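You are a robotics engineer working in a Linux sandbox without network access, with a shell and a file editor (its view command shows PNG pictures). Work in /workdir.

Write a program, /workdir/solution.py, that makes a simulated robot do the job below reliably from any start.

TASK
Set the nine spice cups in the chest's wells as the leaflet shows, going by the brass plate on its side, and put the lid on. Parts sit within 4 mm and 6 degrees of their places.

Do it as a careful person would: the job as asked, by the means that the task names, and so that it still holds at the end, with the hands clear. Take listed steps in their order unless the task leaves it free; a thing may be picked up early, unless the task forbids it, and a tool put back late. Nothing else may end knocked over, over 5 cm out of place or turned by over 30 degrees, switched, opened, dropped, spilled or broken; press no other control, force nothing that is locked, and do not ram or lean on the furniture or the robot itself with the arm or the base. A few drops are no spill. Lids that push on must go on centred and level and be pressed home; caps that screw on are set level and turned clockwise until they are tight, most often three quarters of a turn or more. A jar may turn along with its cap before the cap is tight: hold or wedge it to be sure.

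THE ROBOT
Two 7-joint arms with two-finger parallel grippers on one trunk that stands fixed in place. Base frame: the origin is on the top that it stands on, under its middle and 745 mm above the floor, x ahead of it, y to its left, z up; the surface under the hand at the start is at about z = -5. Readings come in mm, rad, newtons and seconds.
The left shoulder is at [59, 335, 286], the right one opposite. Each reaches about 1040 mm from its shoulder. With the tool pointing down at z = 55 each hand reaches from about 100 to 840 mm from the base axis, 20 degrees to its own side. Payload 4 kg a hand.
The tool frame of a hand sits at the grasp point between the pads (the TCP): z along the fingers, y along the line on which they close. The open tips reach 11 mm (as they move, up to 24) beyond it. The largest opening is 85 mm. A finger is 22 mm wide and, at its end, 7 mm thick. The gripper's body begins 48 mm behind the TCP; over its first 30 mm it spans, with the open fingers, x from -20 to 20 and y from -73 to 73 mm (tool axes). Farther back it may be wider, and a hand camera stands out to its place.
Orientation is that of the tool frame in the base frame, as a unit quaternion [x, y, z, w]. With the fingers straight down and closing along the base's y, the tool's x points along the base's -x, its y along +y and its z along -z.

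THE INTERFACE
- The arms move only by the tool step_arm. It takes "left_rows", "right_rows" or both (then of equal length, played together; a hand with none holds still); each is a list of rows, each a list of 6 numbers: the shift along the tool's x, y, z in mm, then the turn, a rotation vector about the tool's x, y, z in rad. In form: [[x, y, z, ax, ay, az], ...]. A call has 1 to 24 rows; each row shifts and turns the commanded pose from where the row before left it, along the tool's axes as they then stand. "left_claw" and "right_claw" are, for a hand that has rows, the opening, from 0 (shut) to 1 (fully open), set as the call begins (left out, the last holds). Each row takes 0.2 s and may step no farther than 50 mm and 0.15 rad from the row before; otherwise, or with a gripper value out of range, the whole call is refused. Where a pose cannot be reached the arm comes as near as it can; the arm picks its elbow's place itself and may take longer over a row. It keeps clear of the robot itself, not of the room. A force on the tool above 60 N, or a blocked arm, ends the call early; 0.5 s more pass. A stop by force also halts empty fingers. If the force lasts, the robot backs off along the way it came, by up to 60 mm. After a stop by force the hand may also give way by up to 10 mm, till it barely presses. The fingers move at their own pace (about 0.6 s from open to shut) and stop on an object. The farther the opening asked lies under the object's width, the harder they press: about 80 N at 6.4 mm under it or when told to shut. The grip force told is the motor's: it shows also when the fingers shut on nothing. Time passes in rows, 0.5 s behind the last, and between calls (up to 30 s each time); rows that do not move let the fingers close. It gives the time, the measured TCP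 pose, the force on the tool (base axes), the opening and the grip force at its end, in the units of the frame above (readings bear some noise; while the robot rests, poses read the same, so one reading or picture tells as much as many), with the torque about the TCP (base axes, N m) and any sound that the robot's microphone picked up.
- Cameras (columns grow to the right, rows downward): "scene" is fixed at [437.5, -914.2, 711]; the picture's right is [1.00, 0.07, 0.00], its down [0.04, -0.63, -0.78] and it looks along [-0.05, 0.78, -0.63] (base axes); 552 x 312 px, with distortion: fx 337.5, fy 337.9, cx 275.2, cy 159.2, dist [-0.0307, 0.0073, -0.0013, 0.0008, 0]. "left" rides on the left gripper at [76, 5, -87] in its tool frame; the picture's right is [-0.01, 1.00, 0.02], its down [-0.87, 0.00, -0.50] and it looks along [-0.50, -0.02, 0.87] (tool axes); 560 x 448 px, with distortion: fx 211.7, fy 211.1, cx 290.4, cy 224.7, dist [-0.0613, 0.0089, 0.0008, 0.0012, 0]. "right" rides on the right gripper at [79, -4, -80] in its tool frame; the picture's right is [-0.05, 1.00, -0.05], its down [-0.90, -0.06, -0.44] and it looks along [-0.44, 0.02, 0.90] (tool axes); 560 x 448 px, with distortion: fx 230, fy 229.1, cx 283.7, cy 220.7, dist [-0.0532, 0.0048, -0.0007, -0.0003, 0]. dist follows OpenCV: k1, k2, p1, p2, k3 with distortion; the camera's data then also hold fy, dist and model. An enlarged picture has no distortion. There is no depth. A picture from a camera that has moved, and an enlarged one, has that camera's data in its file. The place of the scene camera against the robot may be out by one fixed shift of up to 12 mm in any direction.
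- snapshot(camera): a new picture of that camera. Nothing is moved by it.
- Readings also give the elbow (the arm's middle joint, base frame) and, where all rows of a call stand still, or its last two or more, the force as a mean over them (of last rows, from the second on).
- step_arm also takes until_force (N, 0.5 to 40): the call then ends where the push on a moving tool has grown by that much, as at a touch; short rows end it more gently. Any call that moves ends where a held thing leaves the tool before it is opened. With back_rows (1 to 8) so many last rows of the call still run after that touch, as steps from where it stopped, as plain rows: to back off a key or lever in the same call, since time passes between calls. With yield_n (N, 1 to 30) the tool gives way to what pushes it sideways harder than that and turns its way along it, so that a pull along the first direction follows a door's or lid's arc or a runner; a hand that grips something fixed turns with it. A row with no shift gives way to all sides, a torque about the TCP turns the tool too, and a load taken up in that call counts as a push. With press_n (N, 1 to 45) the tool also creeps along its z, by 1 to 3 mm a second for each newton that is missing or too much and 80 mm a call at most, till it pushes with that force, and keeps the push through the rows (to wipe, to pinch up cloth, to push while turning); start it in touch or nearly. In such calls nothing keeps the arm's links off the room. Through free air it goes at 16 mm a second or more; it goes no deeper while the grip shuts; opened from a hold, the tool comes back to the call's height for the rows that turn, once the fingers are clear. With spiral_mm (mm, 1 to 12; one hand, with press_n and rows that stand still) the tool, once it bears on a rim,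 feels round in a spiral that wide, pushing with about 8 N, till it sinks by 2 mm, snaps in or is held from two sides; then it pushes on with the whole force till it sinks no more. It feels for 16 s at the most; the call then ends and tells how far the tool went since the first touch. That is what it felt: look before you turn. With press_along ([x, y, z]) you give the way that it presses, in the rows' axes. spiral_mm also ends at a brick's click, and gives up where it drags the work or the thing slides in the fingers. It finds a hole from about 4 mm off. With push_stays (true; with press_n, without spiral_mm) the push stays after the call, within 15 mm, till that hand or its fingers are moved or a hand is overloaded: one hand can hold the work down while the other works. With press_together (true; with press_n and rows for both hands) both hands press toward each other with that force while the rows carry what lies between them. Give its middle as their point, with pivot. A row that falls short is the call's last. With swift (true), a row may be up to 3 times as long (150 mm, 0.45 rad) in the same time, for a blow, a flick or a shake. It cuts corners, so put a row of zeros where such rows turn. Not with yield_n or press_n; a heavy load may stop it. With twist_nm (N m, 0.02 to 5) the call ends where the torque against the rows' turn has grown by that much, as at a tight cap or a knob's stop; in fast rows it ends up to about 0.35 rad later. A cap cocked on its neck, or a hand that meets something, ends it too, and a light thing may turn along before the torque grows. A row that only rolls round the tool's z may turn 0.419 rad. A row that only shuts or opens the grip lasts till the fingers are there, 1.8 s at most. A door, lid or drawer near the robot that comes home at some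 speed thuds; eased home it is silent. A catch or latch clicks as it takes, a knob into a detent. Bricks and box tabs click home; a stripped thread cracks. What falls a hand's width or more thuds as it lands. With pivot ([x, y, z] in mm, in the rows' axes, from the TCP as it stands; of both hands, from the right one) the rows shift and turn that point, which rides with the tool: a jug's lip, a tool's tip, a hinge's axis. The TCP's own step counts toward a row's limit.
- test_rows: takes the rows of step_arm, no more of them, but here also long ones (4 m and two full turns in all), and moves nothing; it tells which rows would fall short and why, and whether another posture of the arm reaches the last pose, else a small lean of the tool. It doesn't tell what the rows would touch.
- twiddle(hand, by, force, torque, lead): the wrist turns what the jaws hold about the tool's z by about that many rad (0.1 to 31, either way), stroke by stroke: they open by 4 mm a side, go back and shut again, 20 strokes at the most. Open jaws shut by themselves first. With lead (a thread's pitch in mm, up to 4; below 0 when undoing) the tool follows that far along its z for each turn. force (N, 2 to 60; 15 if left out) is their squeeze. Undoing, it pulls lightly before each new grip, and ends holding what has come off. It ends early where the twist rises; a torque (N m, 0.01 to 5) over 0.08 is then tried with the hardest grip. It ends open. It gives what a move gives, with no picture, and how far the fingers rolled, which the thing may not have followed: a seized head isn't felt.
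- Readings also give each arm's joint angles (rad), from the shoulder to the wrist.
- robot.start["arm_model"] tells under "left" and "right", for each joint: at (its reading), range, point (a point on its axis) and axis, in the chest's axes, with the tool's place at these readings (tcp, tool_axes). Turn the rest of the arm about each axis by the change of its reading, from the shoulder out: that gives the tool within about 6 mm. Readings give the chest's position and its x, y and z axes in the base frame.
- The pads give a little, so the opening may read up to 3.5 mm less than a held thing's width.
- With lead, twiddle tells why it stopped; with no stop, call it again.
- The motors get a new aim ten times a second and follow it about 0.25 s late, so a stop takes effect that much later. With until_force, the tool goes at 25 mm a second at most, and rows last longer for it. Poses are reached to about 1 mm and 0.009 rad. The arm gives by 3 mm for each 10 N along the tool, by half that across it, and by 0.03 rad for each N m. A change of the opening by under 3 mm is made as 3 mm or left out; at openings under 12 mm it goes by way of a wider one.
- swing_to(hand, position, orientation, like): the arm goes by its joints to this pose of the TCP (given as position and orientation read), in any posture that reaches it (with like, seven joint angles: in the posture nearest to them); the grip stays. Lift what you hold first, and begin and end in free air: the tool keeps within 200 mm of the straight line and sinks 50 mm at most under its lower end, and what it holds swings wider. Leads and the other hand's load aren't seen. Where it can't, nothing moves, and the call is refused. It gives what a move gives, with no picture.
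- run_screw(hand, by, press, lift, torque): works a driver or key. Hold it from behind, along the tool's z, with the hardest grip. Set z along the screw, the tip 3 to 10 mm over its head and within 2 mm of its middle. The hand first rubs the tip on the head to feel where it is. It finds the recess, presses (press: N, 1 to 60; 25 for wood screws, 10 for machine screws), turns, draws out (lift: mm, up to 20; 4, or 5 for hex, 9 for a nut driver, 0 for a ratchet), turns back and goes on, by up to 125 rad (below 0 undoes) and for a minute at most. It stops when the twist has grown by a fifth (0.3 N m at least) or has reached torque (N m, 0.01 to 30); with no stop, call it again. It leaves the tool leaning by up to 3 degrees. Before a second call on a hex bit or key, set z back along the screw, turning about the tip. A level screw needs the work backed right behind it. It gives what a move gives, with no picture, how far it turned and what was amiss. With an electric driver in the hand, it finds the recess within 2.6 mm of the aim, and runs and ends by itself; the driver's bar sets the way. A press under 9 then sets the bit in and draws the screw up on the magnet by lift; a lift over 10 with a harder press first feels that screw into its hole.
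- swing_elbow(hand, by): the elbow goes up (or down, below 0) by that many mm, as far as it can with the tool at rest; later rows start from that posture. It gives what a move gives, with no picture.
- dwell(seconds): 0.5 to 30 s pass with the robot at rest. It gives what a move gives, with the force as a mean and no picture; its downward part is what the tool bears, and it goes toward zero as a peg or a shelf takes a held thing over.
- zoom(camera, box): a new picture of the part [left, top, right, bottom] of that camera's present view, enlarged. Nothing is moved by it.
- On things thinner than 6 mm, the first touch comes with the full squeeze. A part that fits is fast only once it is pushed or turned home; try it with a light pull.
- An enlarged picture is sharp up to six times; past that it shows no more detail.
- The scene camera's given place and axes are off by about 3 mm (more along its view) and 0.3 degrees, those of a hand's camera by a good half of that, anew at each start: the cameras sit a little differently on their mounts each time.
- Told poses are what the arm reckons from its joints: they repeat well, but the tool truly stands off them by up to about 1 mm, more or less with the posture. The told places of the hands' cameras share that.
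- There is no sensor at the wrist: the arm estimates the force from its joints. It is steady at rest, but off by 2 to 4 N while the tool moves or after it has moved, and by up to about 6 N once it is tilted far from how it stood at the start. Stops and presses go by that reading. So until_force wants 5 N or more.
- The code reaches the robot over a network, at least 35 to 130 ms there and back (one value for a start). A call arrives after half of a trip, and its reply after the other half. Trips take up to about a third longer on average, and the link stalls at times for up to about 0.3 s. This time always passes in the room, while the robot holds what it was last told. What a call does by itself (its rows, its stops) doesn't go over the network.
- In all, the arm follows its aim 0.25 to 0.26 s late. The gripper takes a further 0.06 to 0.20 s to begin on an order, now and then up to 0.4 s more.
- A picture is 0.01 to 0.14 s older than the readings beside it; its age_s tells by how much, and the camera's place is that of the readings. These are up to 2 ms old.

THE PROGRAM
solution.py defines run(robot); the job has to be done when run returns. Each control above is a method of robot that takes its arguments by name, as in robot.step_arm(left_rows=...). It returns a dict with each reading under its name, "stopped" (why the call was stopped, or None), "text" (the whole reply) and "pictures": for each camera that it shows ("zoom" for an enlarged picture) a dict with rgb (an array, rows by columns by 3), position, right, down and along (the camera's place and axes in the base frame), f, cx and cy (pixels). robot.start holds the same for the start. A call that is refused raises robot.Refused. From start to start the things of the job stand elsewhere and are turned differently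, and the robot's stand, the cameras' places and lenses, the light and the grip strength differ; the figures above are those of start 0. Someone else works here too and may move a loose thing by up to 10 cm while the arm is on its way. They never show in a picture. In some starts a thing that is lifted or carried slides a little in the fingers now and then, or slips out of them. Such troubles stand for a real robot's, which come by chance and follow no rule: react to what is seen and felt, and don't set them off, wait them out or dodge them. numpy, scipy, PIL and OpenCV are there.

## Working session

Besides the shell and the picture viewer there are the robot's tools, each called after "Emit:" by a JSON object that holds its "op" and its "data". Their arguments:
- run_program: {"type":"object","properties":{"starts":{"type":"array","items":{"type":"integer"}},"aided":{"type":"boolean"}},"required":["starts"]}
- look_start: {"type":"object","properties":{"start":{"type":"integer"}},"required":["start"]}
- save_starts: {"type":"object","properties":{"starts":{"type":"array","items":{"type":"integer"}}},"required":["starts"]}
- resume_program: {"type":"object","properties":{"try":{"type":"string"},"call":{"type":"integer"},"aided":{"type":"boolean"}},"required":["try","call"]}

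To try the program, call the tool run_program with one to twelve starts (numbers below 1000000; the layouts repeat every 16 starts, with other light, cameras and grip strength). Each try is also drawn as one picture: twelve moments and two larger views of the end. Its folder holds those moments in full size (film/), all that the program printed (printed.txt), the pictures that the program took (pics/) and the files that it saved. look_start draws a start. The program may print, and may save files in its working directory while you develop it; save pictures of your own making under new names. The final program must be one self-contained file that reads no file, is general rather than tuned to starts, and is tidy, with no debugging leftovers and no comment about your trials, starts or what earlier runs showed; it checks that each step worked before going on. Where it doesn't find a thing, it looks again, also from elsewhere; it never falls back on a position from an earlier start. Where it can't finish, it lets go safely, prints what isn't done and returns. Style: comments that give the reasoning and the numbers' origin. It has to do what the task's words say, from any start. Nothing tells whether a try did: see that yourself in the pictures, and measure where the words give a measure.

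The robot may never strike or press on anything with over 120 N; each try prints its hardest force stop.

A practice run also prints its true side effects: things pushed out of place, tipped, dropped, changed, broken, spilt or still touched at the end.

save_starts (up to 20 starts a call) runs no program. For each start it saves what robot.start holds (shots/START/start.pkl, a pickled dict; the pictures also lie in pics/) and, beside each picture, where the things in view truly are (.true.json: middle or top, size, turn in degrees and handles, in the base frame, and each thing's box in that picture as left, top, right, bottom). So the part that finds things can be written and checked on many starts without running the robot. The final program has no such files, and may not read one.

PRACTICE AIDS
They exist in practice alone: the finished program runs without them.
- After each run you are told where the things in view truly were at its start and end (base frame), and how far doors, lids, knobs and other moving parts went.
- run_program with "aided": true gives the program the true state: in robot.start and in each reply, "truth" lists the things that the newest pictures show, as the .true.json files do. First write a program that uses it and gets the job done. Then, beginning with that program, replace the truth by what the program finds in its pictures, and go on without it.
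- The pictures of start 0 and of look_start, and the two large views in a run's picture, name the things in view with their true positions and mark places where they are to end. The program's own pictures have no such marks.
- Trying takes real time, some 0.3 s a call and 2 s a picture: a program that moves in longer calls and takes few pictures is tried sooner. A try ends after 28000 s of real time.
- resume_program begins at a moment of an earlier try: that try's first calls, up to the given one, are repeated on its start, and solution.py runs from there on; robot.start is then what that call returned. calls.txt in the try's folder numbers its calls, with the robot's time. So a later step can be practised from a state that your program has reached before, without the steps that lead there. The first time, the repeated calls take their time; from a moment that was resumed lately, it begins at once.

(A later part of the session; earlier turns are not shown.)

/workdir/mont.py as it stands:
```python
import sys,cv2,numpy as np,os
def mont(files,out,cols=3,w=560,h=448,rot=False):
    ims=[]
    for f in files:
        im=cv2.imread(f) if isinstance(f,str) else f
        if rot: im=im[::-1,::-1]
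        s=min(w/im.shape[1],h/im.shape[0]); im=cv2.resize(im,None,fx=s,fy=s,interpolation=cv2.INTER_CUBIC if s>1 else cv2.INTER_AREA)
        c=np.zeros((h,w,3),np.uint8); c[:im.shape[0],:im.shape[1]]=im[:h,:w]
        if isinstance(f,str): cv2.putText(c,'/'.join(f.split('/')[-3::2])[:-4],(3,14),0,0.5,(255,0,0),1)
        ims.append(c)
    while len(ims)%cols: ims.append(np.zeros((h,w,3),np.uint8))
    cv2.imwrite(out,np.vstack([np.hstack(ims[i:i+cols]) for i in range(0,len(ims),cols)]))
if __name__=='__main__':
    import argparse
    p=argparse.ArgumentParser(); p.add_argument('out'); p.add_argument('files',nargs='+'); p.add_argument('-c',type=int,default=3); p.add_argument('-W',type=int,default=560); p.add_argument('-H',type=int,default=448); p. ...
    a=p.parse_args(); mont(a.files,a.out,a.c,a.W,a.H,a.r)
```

View /workdir/tmp/a.png

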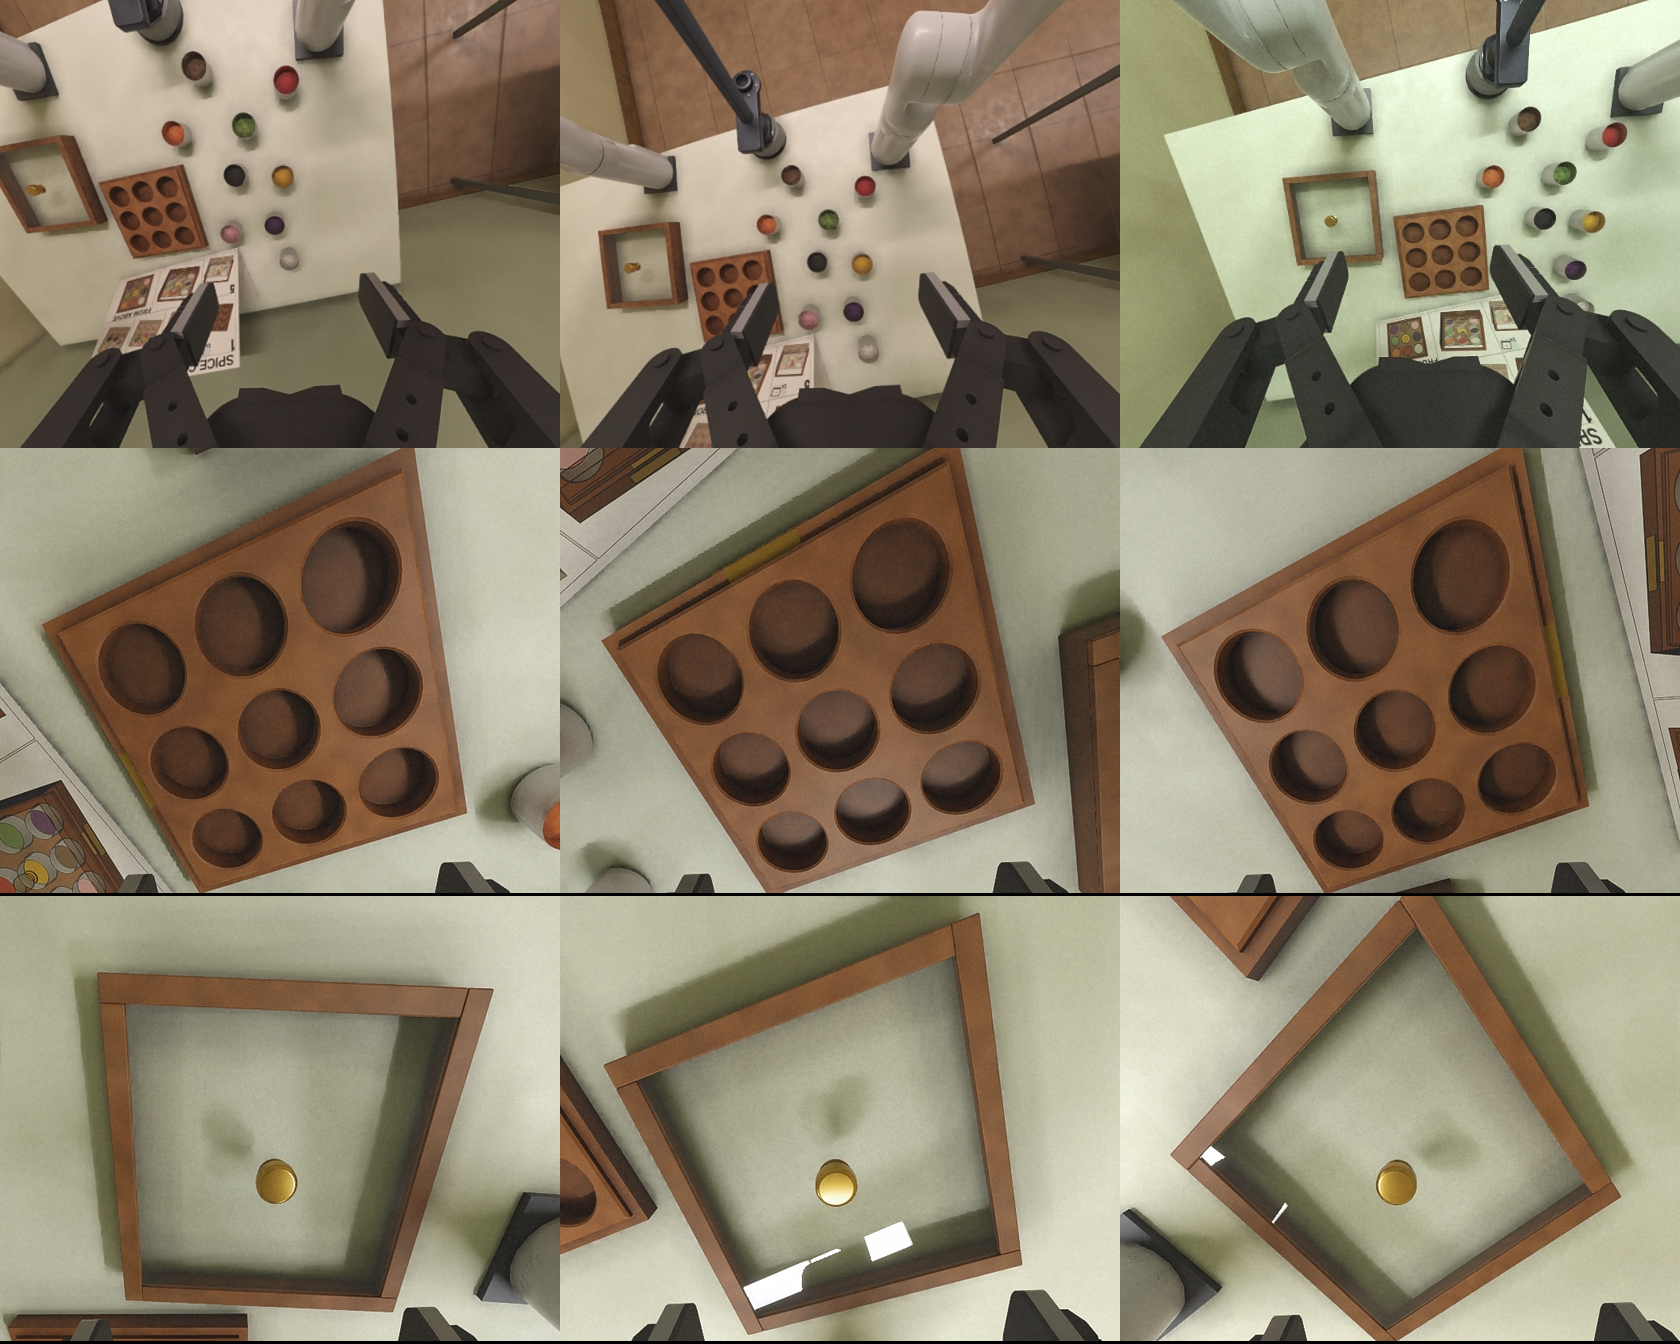

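```bash
cd /workdir && cat > geo.py <<'EOF'
import numpy as np, cv2, pickle
def project(P,X):
    d=np.asarray(X,float)-P['position']; z=d@P['along']; x=d@P['right']/z; y=d@P['down']/z
    if 'dist' in P:
        k1,k2,p1,p2,k3=P['dist']; r=x*x+y*y; k=1+k1*r+k2*r*r+k3*r**3
        x,y=x*k+2*p1*x*y+p2*(r+2*x*x), y*k+p1*(r+2*y*y)+2*p2*x*y
    return np.stack([P['f']*x+P['cx'],P.get('fy',P['f'])*y+P['cy']],-1)
def sample(P,X):
    uv=project(P,X).astype(np.float32)
    return cv2.remap(P['rgb'],uv[...,0],uv[...,1],cv2.INTER_CUBIC)
def rect(P,c,yaw,z,half,res):
    g=np.arange(-half,half,res); u,v=np.meshgrid(g,-g)
    cs,sn=np.cos(yaw),np.sin(yaw)
    return sample(P,np.stack([c[0]+cs*u-sn*v,c[1]+sn*u+cs*v,np.full_like(u,z)],-1))
EOF
python3 -c "
from geo import *
import mont
T,log=pickle.load(open(f'runs/003_start20/log.pkl','rb'))
C=T['wooden spice chest'];L=T['spice chest lid']; print(C,L)
ims=[rect(log[i][3],C['centre'],np.radians(C['yaw']),20.5,140.,.5)[:,:,::-1].copy() for i in (9,11,13,15)]
ims+=[rect(log[i][3],L['centre'],np.radians(L['yaw']),28,140.,.5)[:,:,::-1].copy() for i in (17,21)]
mont.mont(ims,'tmp/a.png',3,560,560)
"
```

```text
{'name': 'wooden spice chest', 'centre': [431.0, -120.0, 6.0], 'size': [229.0, 230.0, 30.0], 'yaw': 95.0, 'tilt': 0, 'foot_top_z': [-9.0, 20.0]} {'name': 'spice chest lid', 'centre': [325.0, -394.0, 22.0], 'size': [229.0, 229.0, 63.0], 'yaw': 2.0, 'tilt': 0, 'foot_top_z': [-9.0, 53.0]}
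```

View /workdir/tmp/a.png

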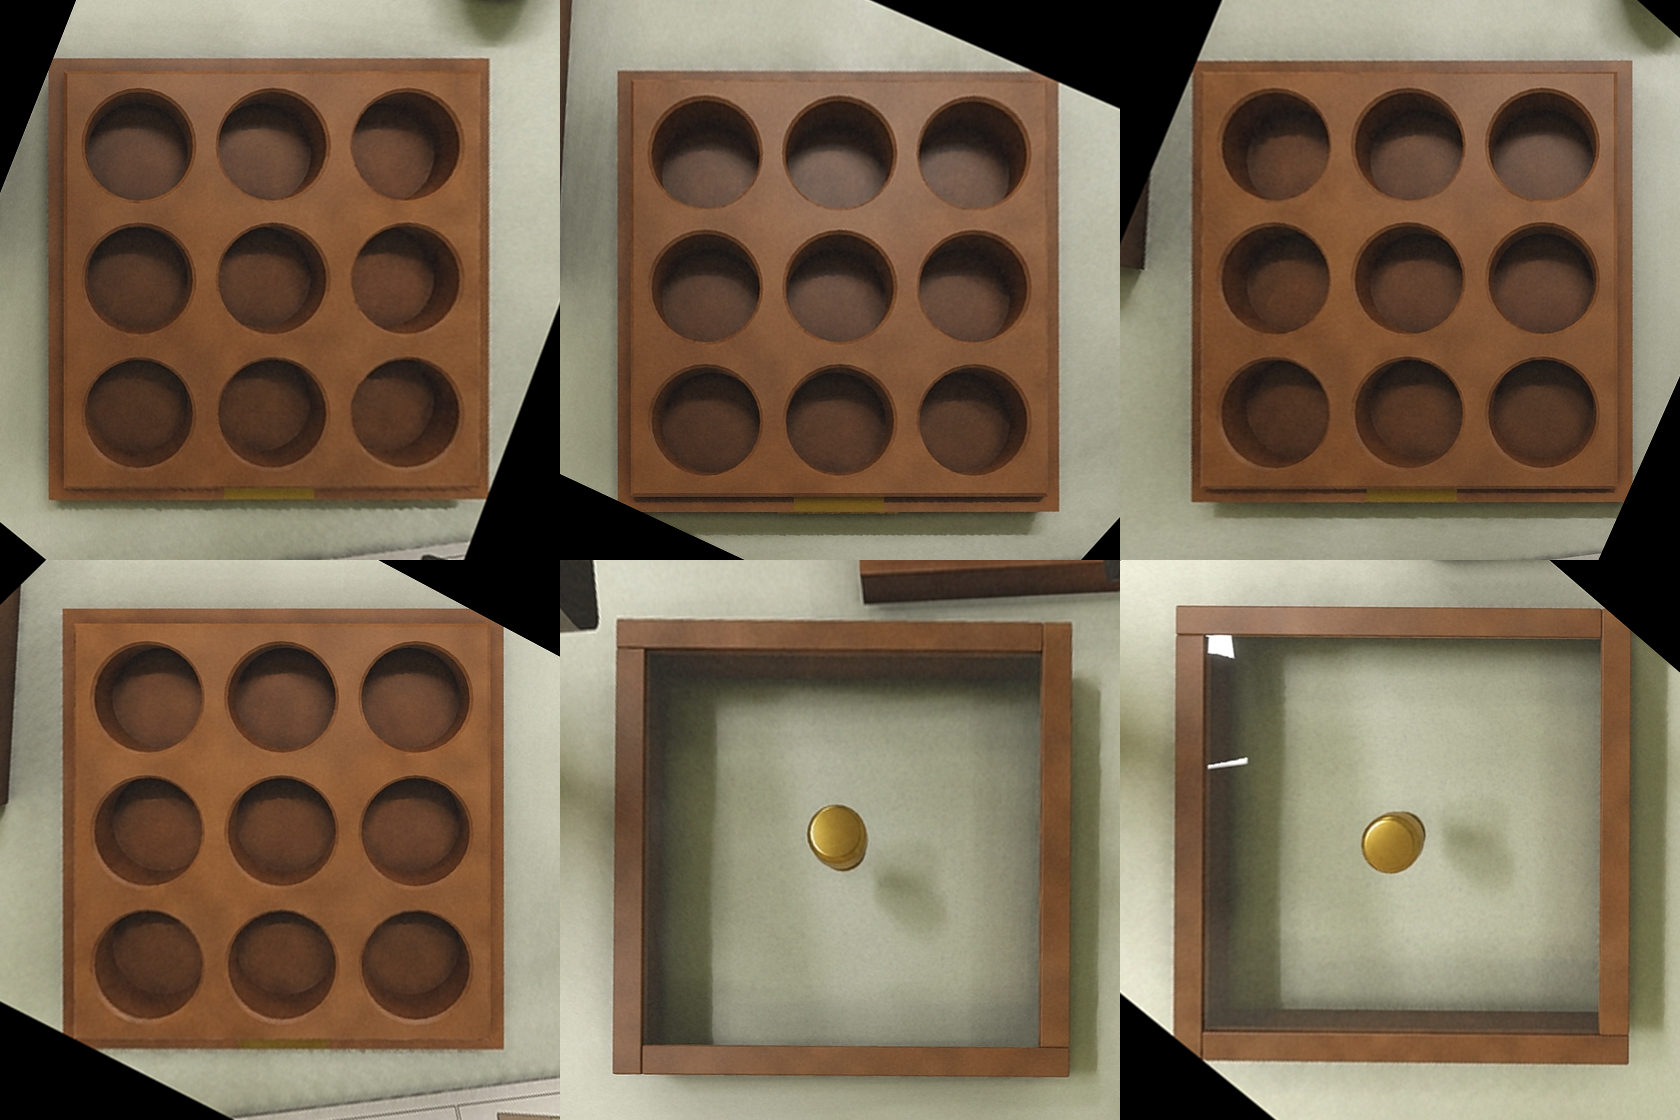

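```bash
cd /workdir && python3 -c "
import pickle
for i in range(16):
    s=pickle.load(open(f'shots/{i}/start.pkl','rb'))
    print(i,s['left_joint angles'],s['right_joint angles'])
" && mkdir -p src && cat > src/motion0.py <<'EOF'
import numpy as np, pickle, cv2
from scipy.spatial.transform import Rotation

HANDS = ("left", "right")
OTHER = {"left": "right", "right": "left"}

def wrap(a, period=2*np.pi):
    return (a + period/2) % period - period/2

def tool_axes(pose):
    pose = np.asarray(pose, float)
    cy, sy, ct, st = np.cos(pose[..., 3]), np.sin(pose[..., 3]), np.cos(pose[..., 4]), np.sin(pose[..., 4])
    x = np.stack([-cy*ct, -sy*ct, -st], -1)
    y = np.stack([-sy, cy, 0*cy], -1)
    z = np.stack([cy*st, sy*st, -ct], -1)
    return np.stack([x, y, z], -1)

BALLS = np.array([[0,45,-10,22],[0,-45,-10,22],[0,0,20,36],[0,50,-62,30],[0,-50,-62,30],[0,0,-100,48],[85,0,-98,32],[50,30,-160,32],[50,-30,-160,32],[0,0,-170,50],[0,0,-240,52],[0,0,-310,60.]])

class Arm:
    def __init__(s, job, name):
        s.job, s.name = job, name
        m = job.robot.start["arm_model"][name]
        pts = np.array(m["point"]) + job.robot.start["chest position"]
        s.shoulder = np.r_[pts[0,:2], pts[1,2]]
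        s.upper = np.linalg.norm(pts[3]-pts[1]); s.fore = np.linalg.norm(pts[5]-pts[3])
        s.hand = np.linalg.norm(np.array(m["tcp"])+job.robot.start["chest position"]-pts[5])
        s.aim = np.r_[s.read("position"), 0, 0]
    def read(s, k): return np.array(s.job.state[f"{s.name}_{k}"])
    def frame(s): return s.read("position"), Rotation.from_quat(s.read("orientation")).as_matrix()
    def azimuth(s, p):
        d = np.asarray(p)[..., :2]-s.shoulder[:2]
        return np.arctan2(d[...,1], d[...,0])
    def unwound(s, pose):
        pose = np.array(pose, float)
        mid = s.azimuth(pose[..., :3]-s.hand*tool_axes(pose)[..., 2]) + np.pi
        pose[..., 3] = mid + wrap(pose[..., 3]-mid)
        return pose
    def posture(s, pose):
        A = tool_axes(pose)
        wrist = pose[..., :3]-s.hand*A[..., 2]
        v = wrist-s.shoulder; d = np.linalg.norm(v, axis=-1)
        bend = np.arccos(np.clip((d*d-s.upper**2-s.fore**2)/(2*s.upper*s.fore), -1, 1))
        az = np.arctan2(v[...,1], v[...,0])
        up = np.arcsin(v[...,2]/d)+np.arccos(np.clip((d*d+s.upper**2-s.fore**2)/(2*s.upper*d), -1, 1))
        elbow = s.shoulder+s.upper*np.stack([np.cos(up)*np.cos(az), np.cos(up)*np.sin(az), np.sin(up)], -1)
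        f = wrist-elbow; f /= np.linalg.norm(f, axis=-1, keepdims=True)
        flex = np.arccos(np.clip((f*A[...,2]).sum(-1), -1, 1))
        roll = pose[...,3]-az-np.pi
        return bend, flex, roll, elbow
    def slack(s, pose):
        bend, flex, roll, _ = s.posture(pose)
        return np.min([2.49-bend, (bend-0.3)/2, 2.0-flex, (2.9-abs(roll))/3], axis=0)
    def rows(s, poses):
        p, R = s.frame(); out=[]
        for q, A in zip(poses, tool_axes(poses)):
            out.append(np.r_[R.T@(q[:3]-p), Rotation.from_matrix(R.T@A).as_rotvec()].tolist()); p, R = q[:3], A
        return out
    def step(s, rows, claw=None, **kw):
        if claw is not None: kw[s.name+"_claw"] = float(np.clip(claw/85,0,1))
        r = s.job.state = s.job.robot.step_arm(**{s.name+"_rows": rows}, **kw)
        return r
    def go(s, *stops, pace=40, **kw):
        poses=[]; a=s.aim.copy(); a[:3]=s.read('position')
        for b in stops:
            n=int(max(np.linalg.norm(b[:3]-a[:3])/pace, np.linalg.norm(b[3:]-a[3:])/0.125))+1
            poses+=list(np.linspace(a,b,n+1)[1:]); a=b
        for i in range(0,len(poses),24):
            r=s.step(s.rows(np.array(poses[i:i+24])), **kw)
            if r['stopped']: break
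        s.aim=np.array(stops[-1])
        return r
EOF
cat > src/logger.py <<'EOF'

class _Spy:
    def __init__(s, robot):
        import copy
        s._r = robot; s.start = robot.start; s.Refused = robot.Refused; s._n = 0; s._f = open('log.txt', 'w'); s._log = [('start', {}, robot.start)]
        s._T = {t['name']: t for t in robot.start.get('truth', [])}
    def note(s, *a): print('#', *a, file=s._f, flush=True)
    def __getattr__(s, name):
        fn = getattr(s._r, name)
        def call(**kw):
            s._n += 1
            try: r = fn(**kw)
            except s._r.Refused as e:
                print(s._n, name, 'REFUSED', e, file=s._f, flush=True); s._log.append((name, kw, str(e))); raise
            s._log.append((name, kw, r))
            h = kw.get('hand') or ('left' if 'left_rows' in kw else 'right')
            a = {k: (len(v) if k.endswith('rows') and hasattr(v, '__len__') else v if isinstance(v, str) else np.round(v, 2).tolist()) for k, v in kw.items()}
            msg = f"{s._n} {name} {a}".replace("'", "")
            if 'clock' in r:
                msg += f" t={r['clock']} p={r[h+'_position']} F={r[h+'_wrist_force']} g={r[h+'_finger_gap']}/{r[h+'_finger_force']} q={np.round(r[h+'_joint angles'],1).tolist()}"
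            ex = [l for l in r['text'].split('\n') if not l.startswith(('left_', 'right_', 'chest', 'clock', 'taken')) and 'joints allow' not in l and 'of its own' not in l]
            if ex: msg += ' !! ' + ' | '.join(ex)
            for t in r.get('truth', []):
                o = s._T.get(t['name'])
                if o is None or np.abs(np.subtract(o['centre'], t['centre'])).max() > 1 or abs(o['tilt'] - t['tilt']) > 0:
                    msg += f"\n      > {t['name']} {t['centre']} yaw {t['yaw']} tilt {t['tilt']}"; s._T[t['name']] = t
            print(msg, file=s._f, flush=True)
            return r
        return call

_run = run
def run(robot):
    import pickle, builtins
    spy = _Spy(robot)
    globals()['note'] = spy.note
    try: _run(spy)
    finally: pickle.dump(spy._log, open('log.pkl', 'wb'))
EOF
cat > src/aided0.py <<'EOF'

ORDER='white red orange black yellow green pink brown purple'.split()
class Job:
    def __init__(s, robot):
        s.robot=robot; s.state=robot.start; s.arms={h:Arm(s,h) for h in HANDS}
    def T(s,k):
        return [t for n,t in s.robot._T.items() if n.startswith(k)][0]
    def room(s, arm, pose):
        C = pose[...,None,:3]+np.einsum('...ij,kj->...ki', tool_axes(pose), BALLS[:,:3])
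        L=s.T('leaflet'); c=np.array(L['centre']); a=np.radians(L['yaw']+90); w,dp,H=L['size']
        d=np.array([np.cos(a),np.sin(a),0]); e=np.array([d[1],-d[0],0]); up=d*dp+[0,0,H]; ln=np.linalg.norm(up); up/=ln; n=np.cross(e,up)
        X=C-c
        ds=[np.sqrt(np.maximum(abs(X@e)-w/2,0)**2+np.maximum(abs(X@up)-ln/2,0)**2+np.maximum(X@n,0)**2)]
        for (x,y,r,h) in ((0,0,55,150),(-30,0,25,900),(60,330,55,350),(60,-330,55,350)):
            ds.append(np.hypot(np.maximum(np.hypot(C[...,0]-x,C[...,1]-y)-r,0),np.maximum(C[...,2]-h,0)))
        return (np.min(ds,0)-BALLS[:,3]).min(-1)
    def route(s, arm, a, b):
        t=np.linspace(0,1,12)[:,None]
        need=min(25,s.room(arm,a)-1,s.room(arm,b)-1); sl=min(0.02,arm.slack(a)-.01,arm.slack(b)-.01)
        P=np.linspace(a,b,24)
        if s.room(arm,P).min()>need and arm.slack(P).min()>sl: return [b]
        g=np.arange(-300,301,40.); off=np.stack(np.meshgrid(g,g),-1).reshape(-1,2)
        xy=(a[:2]+b[:2])/2+off; la=np.linalg.norm(xy-a[:2],axis=1); lb=np.linalg.norm(xy-b[:2],axis=1)
        via=a+(b-a)*(la/(la+lb+1e-6))[:,None]; via[:,:2]=xy; via[:,2]=max(a[2],b[2])
        P=np.concatenate([a+(via[:,None]-a)*t, via[:,None]+(b-via[:,None])*t],1)
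        ok=(s.room(arm,P).min(1)>need)&(arm.slack(P).min(1)>sl)
        if not ok.any(): return None
        return [via[np.argmin(np.where(ok,la+lb,1e9))],b]
    def travel(s,arm,b,**kw):
        r=s.route(arm,arm.aim,b)
        if r is None: note('NO ROUTE'); r=[b]
        arm.go(*r,**kw)
    def park(s,arm,pts):
        sg=1 if arm.name=='left' else -1
        for az in np.radians(np.arange(-20,91,10))*sg:
            p=arm.shoulder[:2]+330*np.array([np.cos(az),np.sin(az)])
            if min(np.linalg.norm(p-q[:2]) for q in pts)>350 and all(sg*(az-arm.azimuth(q))>0 for q in pts): break
        g=np.r_[p,330,az+np.pi+np.clip(arm.posture(arm.aim)[2],-2,2),0]
        if np.linalg.norm(g[:3]-arm.aim[:3])>30: s.travel(arm,g)

def grip_pose(c, ztip, yaw, tilt):
    P=np.stack(np.broadcast_arrays(c[0],c[1],ztip,yaw,tilt),-1).astype(float); A=tool_axes(P)
    P[...,2]+=11*abs(np.sin(P[...,4]))+7
    P[...,:3]-=A[...,2]*(21-7)
    return P
def finger_room(P,c,others,r,extra):
    out=np.full(P.shape[:-1],30.)
    for o in others:
        d=np.array(o[:2])-c[:2]; u=abs(d[0]*np.cos(P[...,3])+d[1]*np.sin(P[...,3])); v=abs(-d[0]*np.sin(P[...,3])+d[1]*np.cos(P[...,3]))
        out=np.minimum(out,np.hypot(np.maximum(u-11-8*abs(P[...,4]),0),np.maximum(v-r-extra-8,0))-r)
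    return out

def run(robot):
    J=Job(robot)
    for h,arm in J.arms.items():
        arm.go(np.r_[arm.aim[:2],420,0,0])
    for h in sorted(HANDS,key=lambda h: abs(J.arms[h].aim[1])):
        arm=J.arms[h]; sg=1 if h=='left' else -1
        j7=arm.read('joint angles')[6]; roll=-sg*np.sign(j7)*2.2
        g=np.r_[380,sg*280,430,0,0.]; g[3]=arm.azimuth(g)+np.pi+roll
        J.state=robot.swing_to(hand=h,position=g[:3].tolist(),orientation=Rotation.from_matrix(tool_axes(g)).as_quat().tolist(),like=[0.15,0.06,0,1.4,0,1.68,-sg*roll]); arm.aim=g
    for h in HANDS: robot.snapshot(camera=h)
    yaws,tilts=np.meshgrid(np.radians(np.arange(0,360,7.5)),np.radians([0,-10,10,-20,20,-28,-36]))
    def zoom(arm,box): robot.zoom(camera=arm.name,box=box)
    def settle(arm,g):
        for i in range(3):
            e=arm.read('position')-g[:3]; note('err',np.round(e,1),np.round(Rotation.from_matrix(tool_axes(g).T@arm.frame()[1]).as_rotvec(),3))
            if np.linalg.norm(e[:2])<0.3: break
            arm.go(g)
    for k,name in enumerate(ORDER):
      for attempt in range(3):
        Ch=J.T('wooden'); sc=Ch['size'][0]/216; z0=Ch['foot_top_z'][0]; cy=np.radians(Ch['yaw']); r=25*sc
        def well():
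            Ch=J.T('wooden'); cy=np.radians(Ch['yaw']); u,v=(k%3-1)*64*sc,(1-k//3)*64*sc+0.5
            return np.array(Ch['centre'][:2])+[u*np.cos(cy)-v*np.sin(cy),u*np.sin(cy)+v*np.cos(cy)]
        w=well(); c=np.array(J.T(name)['centre']); others=[J.T(n)['centre'] for n in ORDER if n!=name]
        if J.T(name)['tilt']>20: break
        best=[]
        for arm in J.arms.values():
            P=arm.unwound(grip_pose(c,z0+27*sc,yaws,tilts)); Q=arm.unwound(grip_pose(w,z0+27*sc+6*sc,yaws+cy,tilts))
            def cost(P,c,extra):
                fr=finger_room(P,c,others,r,extra); sl=np.minimum(arm.slack(P),arm.slack(P+[0,0,75,0,0])); rm=J.room(arm,P)
                return np.where((fr>2)&(sl>0)&(rm>12),20/np.maximum(fr,1)+10*np.maximum(0.25-sl,0)+40/np.maximum(rm,1)+4*abs(P[...,4]),1e6)
            tot=cost(P,c,8)[:,:,None]+cost(Q,w,4)[:,None,:]+0.3*abs(P[:,:,None,3]-Q[:,None,:,3])+0.3*abs(P[:,:,None,3]-arm.aim[3])
            i,a,b=np.unravel_index(tot.argmin(),tot.shape); best.append((tot.min(),arm,P[i,a],Q[i,b]))
        cst,arm,P,Q=min(best,key=lambda b:b[0]); note(name,[round(b[0],1) for b in best],arm.name,np.round(P,2),np.round(Q,2))
        if cst>1e5: break
        J.park(J.arms[OTHER[arm.name]],[P,Q])
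        up=np.array([0,0,1.,0,0])
        J.travel(arm,P+75*up,claw=2*r+16)
        robot.snapshot(camera=arm.name); zoom(arm,[200,140,370,276])
        if np.linalg.norm(np.array(J.T(name)['centre'])-c)>3: continue
        arm.go(P,pace=20)
        if np.linalg.norm(np.array(J.T(name)['centre'])-c)>3: arm.go(P+75*up); continue
        arm.step([[0]*6],claw=2*r-4)
        arm.go(P+70*up,pace=25)
        J.travel(arm,Q+64*up,pace=30)
        Q[:2]+=well()-w
        arm.go(Q+32*up,pace=15); settle(arm,Q+32*up)
        robot.snapshot(camera=arm.name); zoom(arm,[180,160,390,328])
        if arm.read('finger_force')<3: arm.go(Q+70*up); continue
        arm.go(Q-2*up,pace=5,until_force=7)
        arm.step([[0]*6],claw=2*r+8)
        arm.go(Q+70*up,pace=25)
        note('off',np.round(np.array(J.T(name)['centre'][:2])-well(),1),J.T(name)['foot_top_z'])
        break
    arm=J.arms['right']; L=J.T('spice chest lid'); Ch=J.T('wooden'); c=np.array(L['centre']); w=np.array(Ch['centre'])
    best=[]
    for q in range(4):
        P=arm.unwound(grip_pose(c,z0+42*sc,yaws,tilts)); Q=arm.unwound(grip_pose(w,z0+42*sc+22*sc,yaws+np.radians(Ch['yaw']-L['yaw']+90*q),tilts))
        def cost(P):
            sl=np.minimum(arm.slack(P),arm.slack(P+[0,0,75,0,0])); rm=J.room(arm,P)
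            return np.where((sl>0)&(rm>12),10*np.maximum(0.25-sl,0)+40/np.maximum(rm,1)+4*abs(P[...,4]),1e6)
        tot=cost(P)+cost(Q)+0.3*abs(P[...,3]-Q[...,3]); i=np.unravel_index(tot.argmin(),tot.shape); best.append((tot.min(),P[i],Q[i]))
    cst,P,Q=min(best,key=lambda b:b[0]); note('lid',cst,P,Q)
    J.park(J.arms['left'],[P,Q])
    J.travel(arm,P+120*up,claw=60); robot.snapshot(camera='right')
    arm.go(P,pace=20); arm.step([[0]*6],claw=0); robot.snapshot(camera='right')
    arm.go(P+75*up,pace=15); robot.snapshot(camera='right')
    J.travel(arm,Q+53*up,pace=20); arm.go(Q+15*up,pace=10); settle(arm,Q+15*up); robot.snapshot(camera='right')
    arm.go(Q-3*up,pace=4,until_force=10); arm.step([[0]*6],claw=60); arm.go(Q+150*up); robot.snapshot(camera='right')
EOF
cat src/motion0.py src/aided0.py src/logger.py > solution.py
```

```text
0 [-0.185, 0.309, -0.768, 1.611, 0.22, 1.311, 2.524] [0.003, 0.391, -0.635, 1.648, 0.246, 1.185, 2.445]
1 [-1.124, 0.087, 0.154, 1.623, -0.012, 1.435, -1.861] [0.82, 0.384, 0.0, 1.41, -0.002, 1.349, 2.323]
2 [0.874, 0.419, 0.059, 1.459, -0.024, 1.265, 2.328] [-0.283, 0.41, 0.419, 1.58, -0.175, 1.189, -2.405]
3 [-0.227, 0.447, 0.56, 1.342, -0.236, 1.417, -2.361] [0.892, 0.468, 0.005, 1.323, -0.002, 1.349, 2.253]
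4 [0.007, 0.422, -0.688, 1.602, 0.283, 1.218, 2.393] [-0.503, 0.588, -1.171, 1.538, 0.548, 1.381, 2.429]
5 [0.555, 0.398, 1.101, 1.7, -0.372, 1.272, -2.517] [0.759, 0.349, -0.033, 1.491, 0.01, 1.302, 2.349]
6 [-0.675, 0.436, -1.058, 1.705, 0.4, 1.236, 2.663] [0.168, 0.368, -0.504, 1.4, 0.175, 1.419, 2.464]
7 [-0.658, 0.363, -1.009, 1.593, 0.312, 1.36, 2.752] [0.192, 0.623, -0.499, 1.241, 0.291, 1.346, 2.466]
8 [0.714, 0.389, -0.119, 1.534, 0.047, 1.222, 2.302] [-0.12, 0.141, 0.468, 1.642, -0.066, 1.372, -2.545]
9 [0.215, 0.386, 0.902, 1.41, -0.302, 1.487, -2.466] [0.853, 0.469, -0.014, 1.461, 0.007, 1.21, 2.272]
10 [-0.524, 0.426, -1.016, 1.475, 0.361, 1.442, 2.646] [0.154, 0.422, -0.553, 1.506, 0.227, 1.278, 2.409]
11 [0.199, 0.408, 0.904, 1.363, -0.318, 1.52, -2.461] [0.906, 0.407, 0.093, 1.314, -0.038, 1.421, 2.325]
12 [-0.611, 0.337, -1.248, 1.606, 0.321, 1.433, 2.478] [-0.089, 0.305, -0.693, 1.52, 0.195, 1.386, 2.524]
13 [-0.96, 0.572, -1.445, 1.768, 0.585, 1.337, 2.527] [0.642, 0.281, -0.129, 1.464, 0.037, 1.398, 2.37]
14 [0.11, 0.422, -0.592, 1.545, 0.244, 1.248, 2.405] [-0.684, 0.689, -1.321, 1.4, 0.665, 1.546, 2.552]
15 [0.73, 0.419, -0.12, 1.539, 0.052, 1.185, 2.283] [-0.419, 0.501, 0.333, 1.429, -0.168, 1.239, -2.37]
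```

Emit:
{"op": "run_program", "data": {"starts": [4,1], "aided": true}}

```text
start 4: the program crashed; ended at 186 s after 143 calls; force stops 0; side effects: wr cup dried is still touched; picture: runs/004_start4/film.png
truly, at the start (base frame, mm): wooden spice chest middle [431.0, -120.0, 6.0], turned 95.0 degrees; yellow turmeric cup middle [357.0, 234.0, 13.0], turned -80.0 degrees; red chilli powder cup middle [163.0, 256.0, 13.0], turned 130.0 degrees; black mustard seed cup middle [344.0, 121.0, 13.0], turned 36.0 degrees; brown cumin cup middle [118.0, 72.0, 13.0], turned -122.0 degrees; white urad dal cup middle [587.0, 235.0, 13.0], turned -66.0 degrees; green cardamom cup middle [239.0, 158.0, 13.0], turned -56.0 degrees; orange masoor dal cup middle [239.0, -3.0, 13.0], turned -137.0 degrees; pink rock salt cup middle [492.0, 85.0, 13.0], turned -4.0 degrees; purple dried kokum cup middle [477.0, 204.0, 13.0], turned -72.0 degrees; spice chest lid middle [325.0, -394.0, 22.0], turned 2.0 degrees; leaflet middle [684.0, -92.0, 120.0], turned -78.0 degrees
truly, at the end (base frame, mm): wooden spice chest middle [430.0, -119.0, 6.0], turned 95.0 degrees; yellow turmeric cup middle [430.0, -119.0, 19.0], turned -60.0 degrees; red chilli powder cup middle [361.0, -125.0, 19.0], turned 125.0 degrees; black mustard seed cup middle [435.0, -188.0, 19.0], turned 33.0 degrees; brown cumin cup middle [498.0, -113.0, 19.0], turned -87.0 degrees; white urad dal cup middle [601.0, 143.0, 13.0], turned -75.0 degrees; green cardamom cup middle [425.0, -53.0, 19.0], turned -55.0 degrees; orange masoor dal cup middle [356.0, -57.0, 19.0], turned 169.0 degrees; pink rock salt cup middle [502.0, -181.0, 19.0], turned 9.0 degrees; purple dried kokum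 cup middle [487.0, 38.0, 82.0], turned -97.0 degrees; spice chest lid middle [325.0, -394.0, 22.0], turned 2.0 degrees; leaflet middle [684.0, -92.0, 120.0], turned -78.0 degrees
Traceback (most recent call last):
  File "solution.py", line 229, in run
    try: _run(spy)
         ~~~~^^^^^
  File "solution.py", line 171, in run
    arm.go(Q+32*up,pace=15); settle(arm,Q+32*up)
    ~~~~~~^^^^^^^^^^^^^^^^^
  File "solution.py", line 69, in go
    r=s.step(s.rows(np.array(poses[i:i+24])), **kw)
  File "solution.py", line 61, in step
    r = s.job.state = s.job.robot.step_arm(**{s.name+"_rows": rows}, **kw)
                      ~~~~~~~~~~~~~~~~~~~~^^^^^^^^^^^^^^^^^^^^^^^^^^^^^^^^
  File "solution.py", line 205, in call
    try: r = fn(**kw)
             ~~^^^^^^
Refused: row 1 steps farther than a row can; nothing moved

start 1: the program crashed; ended at 174 s after 144 calls; force stops 0; side effects: none; picture: runs/004_start1/film.png
truly, at the start (base frame, mm): wooden spice chest middle [274.0, 234.0, 14.0], turned -75.0 degrees; yellow turmeric cup middle [89.0, 445.0, 21.0], turned -94.0 degrees; red chilli powder cup middle [380.0, 501.0, 21.0], turned 136.0 degrees; black mustard seed cup middle [333.0, 719.0, 21.0], turned -76.0 degrees; brown cumin cup middle [473.0, 609.0, 21.0], turned -128.0 degrees; white urad dal cup middle [226.0, 457.0, 21.0], turned -97.0 degrees; green cardamom cup middle [458.0, 518.0, 21.0], turned -86.0 degrees; orange masoor dal cup middle [452.0, 421.0, 21.0], turned -157.0 degrees; pink rock salt cup middle [330.0, 440.0, 21.0], turned -172.0 degrees; purple dried kokum cup middle [141.0, 629.0, 21.0], turned -128.0 degrees; spice chest lid middle [215.0, -106.0, 30.0], turned -54.0 degrees; leaflet middle [588.0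, 226.0, 133.0], turned -96.0 degrees
truly, at the end (base frame, mm): wooden spice chest middle [274.0, 234.0, 14.0], turned -75.0 degrees; yellow turmeric cup middle [274.0, 233.0, 28.0], turned -164.0 degrees; red chilli powder cup middle [342.0, 251.0, 28.0], turned -163.0 degrees; black mustard seed cup middle [258.0, 301.0, 28.0], turned -158.0 degrees; brown cumin cup middle [207.0, 216.0, 28.0], turned -151.0 degrees; green cardamom cup middle [293.0, 168.0, 28.0], turned -108.0 degrees; orange masoor dal cup middle [360.0, 186.0, 28.0], turned -172.0 degrees; pink rock salt cup middle [190.0, 284.0, 28.0], turned -82.0 degrees; purple dried kokum cup middle [187.0, 461.0, 21.0], turned -143.0 degrees; spice chest lid middle [215.0, -106.0, 30.0], turned -54.0 degrees; leaflet middle [588.0, 226.0, 133.0], turned -96.0 degrees
Traceback (most recent call last):
  File "solution.py", line 229, in run
    try: _run(spy)
         ~~~~^^^^^
  File "solution.py", line 171, in run
    arm.go(Q+32*up,pace=15); settle(arm,Q+32*up)
    ~~~~~~^^^^^^^^^^^^^^^^^
  File "solution.py", line 69, in go
    r=s.step(s.rows(np.array(poses[i:i+24])), **kw)
  File "solution.py", line 61, in step
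    r = s.job.state = s.job.robot.step_arm(**{s.name+"_rows": rows}, **kw)
                      ~~~~~~~~~~~~~~~~~~~~^^^^^^^^^^^^^^^^^^^^^^^^^^^^^^^^
  File "solution.py", line 205, in call
    try: r = fn(**kw)
             ~~^^^^^^
Refused: row 1 steps farther than a row can; nothing moved
```

```bash
cd /workdir; sed -n '3,48p' runs/004_start4/log.txt | cut -c1-230 | sed 's/step_arm //'; echo ...; tail -8 runs/004_start4/log.txt | cut -c1-420; echo; grep -h '!!' runs/004_start*/log.txt | sed 's/.*!!/!!/' | cut -c1-200 | sort | uniq -c | sort -rn | head -20; tail -14 runs/004_start1/log.txt | cut -c1-330
```

```text
3 swing_to {hand: left, position: [380.0, 280.0, 430.0], orientation: [-0.38, 0.92, 0.0, 0.0], like: [0.15, 0.06, 0.0, 1.4, 0.0, 1.68, 2.2]} t=5.4 p=[379.3, 280.5, 430.2] F=[0.0, -1.3, -0.1] g=85.2/0.2 q=[0.1, 0.0, -0.1, 1.4, 0.0,
4 swing_to {hand: right, position: [380.0, -280.0, 430.0], orientation: [0.38, 0.92, 0.0, 0.0], like: [0.15, 0.06, 0.0, 1.4, 0.0, 1.68, 2.2]} t=9.2 p=[380.1, -280.2, 430.6] F=[0.9, 0.5, -3.4] g=85.2/0.0 q=[0.0, 0.0, -0.1, 1.4, 0.0
5 snapshot {camera: left}
6 snapshot {camera: right}
# white [np.float64(2.2), np.float64(5.7)] left [587.   235.    40.62   1.05   0.  ] [ 368.82 -193.55   46.99    1.      0.  ]
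7 {right_rows: 9} t=12.4 p=[312.3, -541.0, 329.5] F=[1.3, -0.3, -1.9] g=85.2/0.1 q=[-0.4, 0.0, 0.3, 1.7, -0.0, 1.4, 2.0]
8 {left_rows: 10, left_claw: 0.81} t=15.1 p=[587.4, 235.2, 115.9] F=[-1.2, -0.6, 1.2] g=69.1/0.0 q=[0.2, 0.7, 0.0, 1.5, -0.0, 1.0, 1.9]
9 snapshot {camera: left}
10 zoom {camera: left, box: [200, 140, 370, 276]}
11 {left_rows: 4} t=16.7 p=[586.7, 235.2, 40.6] F=[1.0, -1.0, 0.5] g=69.1/0.0 q=[0.2, 0.8, 0.0, 1.5, -0.0, 0.8, 1.9]
12 {left_rows: 1, left_claw: 0.58} t=17.7 p=[586.6, 235.1, 40.8] F=[0.6, -0.9, 0.8] g=52.7/20.5 q=[0.2, 0.8, 0.0, 1.5, -0.0, 0.8, 1.9]
13 {left_rows: 3} t=18.8 p=[586.7, 234.9, 111.4] F=[0.3, -0.8, -0.5] g=52.7/20.7 q=[0.2, 0.7, 0.0, 1.5, -0.0, 1.0, 1.9]
      > white urad dal cup [587.0, 234.0, 84.0] yaw -66.0 tilt 0
14 {left_rows: 17} t=20.1 p=[536.2, 135.1, 110.5] F=[0.7, -0.5, 0.3] g=49.3/0.0 q=[0.4, 0.7, 0.0, 1.5, -0.0, 0.9, 1.7] !! stopped in row 5 (left hand): the held thing left the tool; the commanded pose is now the measured 
      > white urad dal cup [601.0, 143.0, 13.0] yaw -75.0 tilt 0
15 {left_rows: 24} t=25.5 p=[375.3, -181.2, 79.8] F=[-0.1, 0.9, 1.3] g=49.3/0.1 q=[1.0, 0.9, 0.0, 1.2, -0.0, 1.0, 1.1]
16 {left_rows: 1} t=26.2 p=[368.8, -193.0, 78.5] F=[-1.0, -0.7, 0.1] g=49.3/0.1 q=[1.0, 0.9, 0.0, 1.2, -0.0, 1.1, 1.1]
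# err [-0.   0.6 -0.5] [-0.007  0.005  0.   ]
17 {left_rows: 1} t=27.0 p=[369.1, -194.1, 80.0] F=[0.1, -0.4, 1.2] g=49.3/0.0 q=[1.1, 0.9, 0.0, 1.2, -0.0, 1.1, 1.1]
# err [ 0.3 -0.5  1. ] [ 0.004 -0.003  0.   ]
18 {left_rows: 1} t=27.7 p=[368.3, -193.3, 78.2] F=[-0.4, 0.4, 1.3] g=49.3/0.2 q=[1.1, 0.9, 0.0, 1.2, -0.0, 1.1, 1.1]
# err [-0.5  0.3 -0.8] [ 0.001 -0.002  0.002]
19 {left_rows: 1} t=28.6 p=[369.4, -193.1, 78.6] F=[-0.7, -0.5, 1.1] g=49.3/0.1 q=[1.1, 0.9, 0.0, 1.2, -0.0, 1.1, 1.1]
20 snapshot {camera: left}
21 zoom {camera: left, box: [180, 160, 390, 328]}
22 {left_rows: 1} t=29.5 p=[368.2, -193.7, 117.6] F=[-0.5, 1.1, -0.1] g=49.3/0.1 q=[1.1, 0.9, 0.0, 1.1, -0.0, 1.1, 1.1]
# white [np.float64(1000000.9), np.float64(1000000.9)] right [601.   143.    40.62   4.45   0.  ] [ 368.82 -193.55   46.99    4.41    0.  ]
# red [np.float64(9.8), np.float64(4.6)] right [1.6541e+02 2.5568e+02 4.2320e+01 3.0100e+00 1.7000e-01] [ 3.6530e+02 -1.2638e+02  4.8680e+01  2.9700e+00  1.7000e-01]
23 {left_rows: 22} t=34.7 p=[227.4, 615.6, 334.6] F=[-0.2, -0.8, 0.9] g=49.3/0.1 q=[0.3, 0.1, 1.5, 1.7, -0.1, 1.4, 1.3]
24 {right_rows: 21, right_claw: 0.81} t=39.7 p=[164.3, 255.2, 115.3] F=[0.9, -1.5, -1.5] g=69.1/0.1 q=[1.2, 0.9, -0.3, 1.2, 0.0, 1.1, -1.5]
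25 snapshot {camera: right}
26 zoom {camera: right, box: [200, 140, 370, 276]}
27 {right_rows: 4} t=41.9 p=[166.0, 255.5, 43.8] F=[0.6, -0.2, -0.7] g=69.1/0.1 q=[1.2, 1.0, -0.3, 1.2, 0.0, 1.0, -1.5]
28 {right_rows: 1, right_claw: 0.58} t=42.9 p=[166.1, 255.5, 43.8] F=[0.7, -0.4, -0.6] g=51.5/15.3 q=[1.2, 1.0, -0.3, 1.2, 0.0, 1.0, -1.5]
29 {right_rows: 3} t=44.8 p=[165.9, 255.2, 111.6] F=[0.0, -0.2, 0.2] g=51.5/14.9 q=[1.2, 0.9, -0.3, 1.2, 0.1, 1.1, -1.5]
      > red chilli powder cup [162.0, 256.0, 81.0] yaw 130.0 tilt 0
30 {right_rows: 15} t=48.5 p=[366.1, -125.4, 113.0] F=[0.4, 0.8, -1.7] g=51.5/15.4 q=[0.3, 0.5, -0.3, 1.9, 0.1, 0.9, -0.8]
      > red chilli powder cup [362.0, -125.0, 82.0] yaw 128.0 tilt 0
31 {right_rows: 3} t=50.4 p=[365.7, -126.4, 80.9] F=[0.2, 0.4, -1.4] g=51.5/14.9 q=[0.3, 0.6, -0.3, 2.0, 0.1, 0.8, -0.8]
      > red chilli powder cup [362.0, -126.0, 50.0] yaw 128.0 tilt 0
# err [ 0.4 -0.   0.2] [-0.001  0.002 -0.004]
32 {right_rows: 1} t=51.2 p=[365.8, -126.5, 80.8] F=[0.5, 0.5, -1.5] g=51.5/14.9 q=[0.3, 0.6, -0.3, 1.9, 0.1, 0.8, -0.8]
# err [ 0.5 -0.1  0.1] [ 0.005 -0.005  0.004]
33 {right_rows: 1} t=51.9 p=[365.9, -126.5, 80.5] F=[0.7, 0.6, -1.3] g=51.5/15.0 q=[0.3, 0.6, -0.3, 2.0, 0.1, 0.8, -0.8]
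# err [ 0.6 -0.1 -0.2] [-0.001  0.004 -0.004]
34 {right_rows: 1} t=52.6 p=[364.3, -126.8, 80.9] F=[0.9, 0.0, -1.6] g=51.5/14.9 q=[0.3, 0.6, -0.3, 1.9, 0.1, 0.8, -0.8]
...
138 zoom {camera: left, box: [200, 140, 370, 276]}
139 step_arm {left_rows: 4} t=181.4 p=[477.1, 203.3, 40.8] F=[0.5, -0.4, 0.5] g=69.8/0.0 q=[2.9, -0.8, 2.3, 1.9, 0.9, 0.8, -0.9]
140 step_arm {left_rows: 1, left_claw: 0.58} t=182.7 p=[476.9, 203.4, 40.9] F=[0.4, -0.6, 0.7] g=52.7/25.6 q=[2.9, -0.8, 2.3, 1.9, 0.9, 0.8, -0.9]
141 step_arm {left_rows: 3} t=183.9 p=[477.1, 204.2, 111.1] F=[-0.8, -0.6, -0.2] g=52.4/22.9 q=[2.8, -0.7, 2.2, 1.9, 0.7, 0.9, -0.8]
      > purple dried kokum cup [477.0, 204.0, 83.0] yaw -75.0 tilt 0
142 step_arm {left_rows: 9} t=186.0 p=[487.8, 38.4, 110.0] F=[-0.5, -1.0, -0.1] g=52.4/23.0 q=[3.1, -1.2, 1.7, 1.6, 1.2, 1.5, -0.9] !! left hand out of reach, approached as far as the arm can: row 7 (row 7: joint 1 at its end (1 is at the shoulder); short by 29.0 mm and 0.07 rad)
      > purple dried kokum cup [487.0, 38.0, 82.0] yaw -97.0 tilt 0
143 step_arm REFUSED row 1 steps farther than a row can; nothing moved

      6 !! stopped in row 7 (right hand): the force on the tool changed by as much as was asked; the commanded pose now lies on the row's line, as far along as the tool got
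      5 !! stopped in row 7 (left hand): the force on the tool changed by as much as was asked; the commanded pose now lies on the row's line, as far along as the tool got
      1 !! stopped in row 7 (left hand): the held thing left the tool; the commanded pose is now the measured one
      1 !! stopped in row 5 (left hand): the held thing left the tool; the commanded pose is now the measured one
      1 !! left hand out of reach, approached as far as the arm can: row 7 (row 7: joint 1 at its end (1 is at the shoulder); short by 29.0 mm and 0.07 rad)
135 step_arm {left_rows: 1, left_claw: 0.73} t=163.8 p=[211.5, 214.5, 58.2] F=[0.9, -0.7, 0.6] g=62.3/0.0 q=[0.5, 0.5, -0.2, 2.3, 0.1, 0.6, -0.2]
136 step_arm {left_rows: 3} t=164.9 p=[211.4, 214.2, 129.3] F=[0.9, 0.7, -0.7] g=62.3/0.1 q=[0.4, 0.3, -0.2, 2.3, 0.0, 0.9, -0.1]
# off [-0.5 -0.2] [5.0, 51.0]
# purple [np.float64(5.6), np.float64(1000002.3)] left [1.4343e+02 6.2900e+02 5.0950e+01 3.1400e+00 1.7000e-01] [2.2756e+02 1.4800e+02 5.7450e+01 2.6200e+00 1.7000e-01]
137 step_arm {left_rows: 11, left_claw: 0.83} t=168.0 p=[143.2, 628.8, 125.3] F=[0.3, 0.1, 0.0] g=70.4/0.0 q=[-0.9, 0.3, 0.3, 2.2, 0.1, 0.7, 1.1]
138 snapshot {camera: left}
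139 zoom {camera: left, box: [200, 140, 370, 276]}
140 step_arm {left_rows: 4} t=169.4 p=[145.1, 629.0, 51.2] F=[0.1, 0.2, 0.6] g=70.4/0.1 q=[-0.9, 0.5, 0.3, 2.2, 0.0, 0.4, 1.2]
141 step_arm {left_rows: 1, left_claw: 0.59} t=170.4 p=[144.0, 629.3, 51.3] F=[1.4, 0.1, 0.6] g=53.6/20.8 q=[-0.9, 0.5, 0.3, 2.2, 0.0, 0.4, 1.2]
142 step_arm {left_rows: 3} t=171.7 p=[144.0, 628.6, 120.9] F=[1.3, 0.2, -0.1] g=53.6/21.2 q=[-0.9, 0.4, 0.3, 2.2, 0.1, 0.7, 1.1]
      > purple dried kokum cup [141.0, 629.0, 91.0] yaw -128.0 tilt 0
143 step_arm {left_rows: 18} t=173.5 p=[208.2, 461.5, 121.0] F=[0.5, -0.2, -0.3] g=50.8/0.1 q=[-0.4, 0.2, 0.2, 2.4, 0.1, 0.6, 0.6] !! stopped in row 7 (left hand): the held thing left the tool; the commanded pose is now the measured one
      > purple dried kokum cup [187.0, 461.0, 21.0] yaw -143.0 tilt 0
144 step_arm REFUSED row 1 steps farther than a row can; nothing moved
```

```bash
cd /workdir && python3 -c "
import pickle,mont
log=pickle.load(open(f'runs/004_start1/log.pkl','rb'))
P=[list(r['pictures'].values())[0]['rgb'][:,:,::-1].copy() for n,kw,r in log[1:] if isinstance(r,dict) and r['pictures']]
mont.mont([P[i] for i in (2,3,4,5,16,17,28,29,33)],'tmp/a.png',3)
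"
```

```text
(no output)
```

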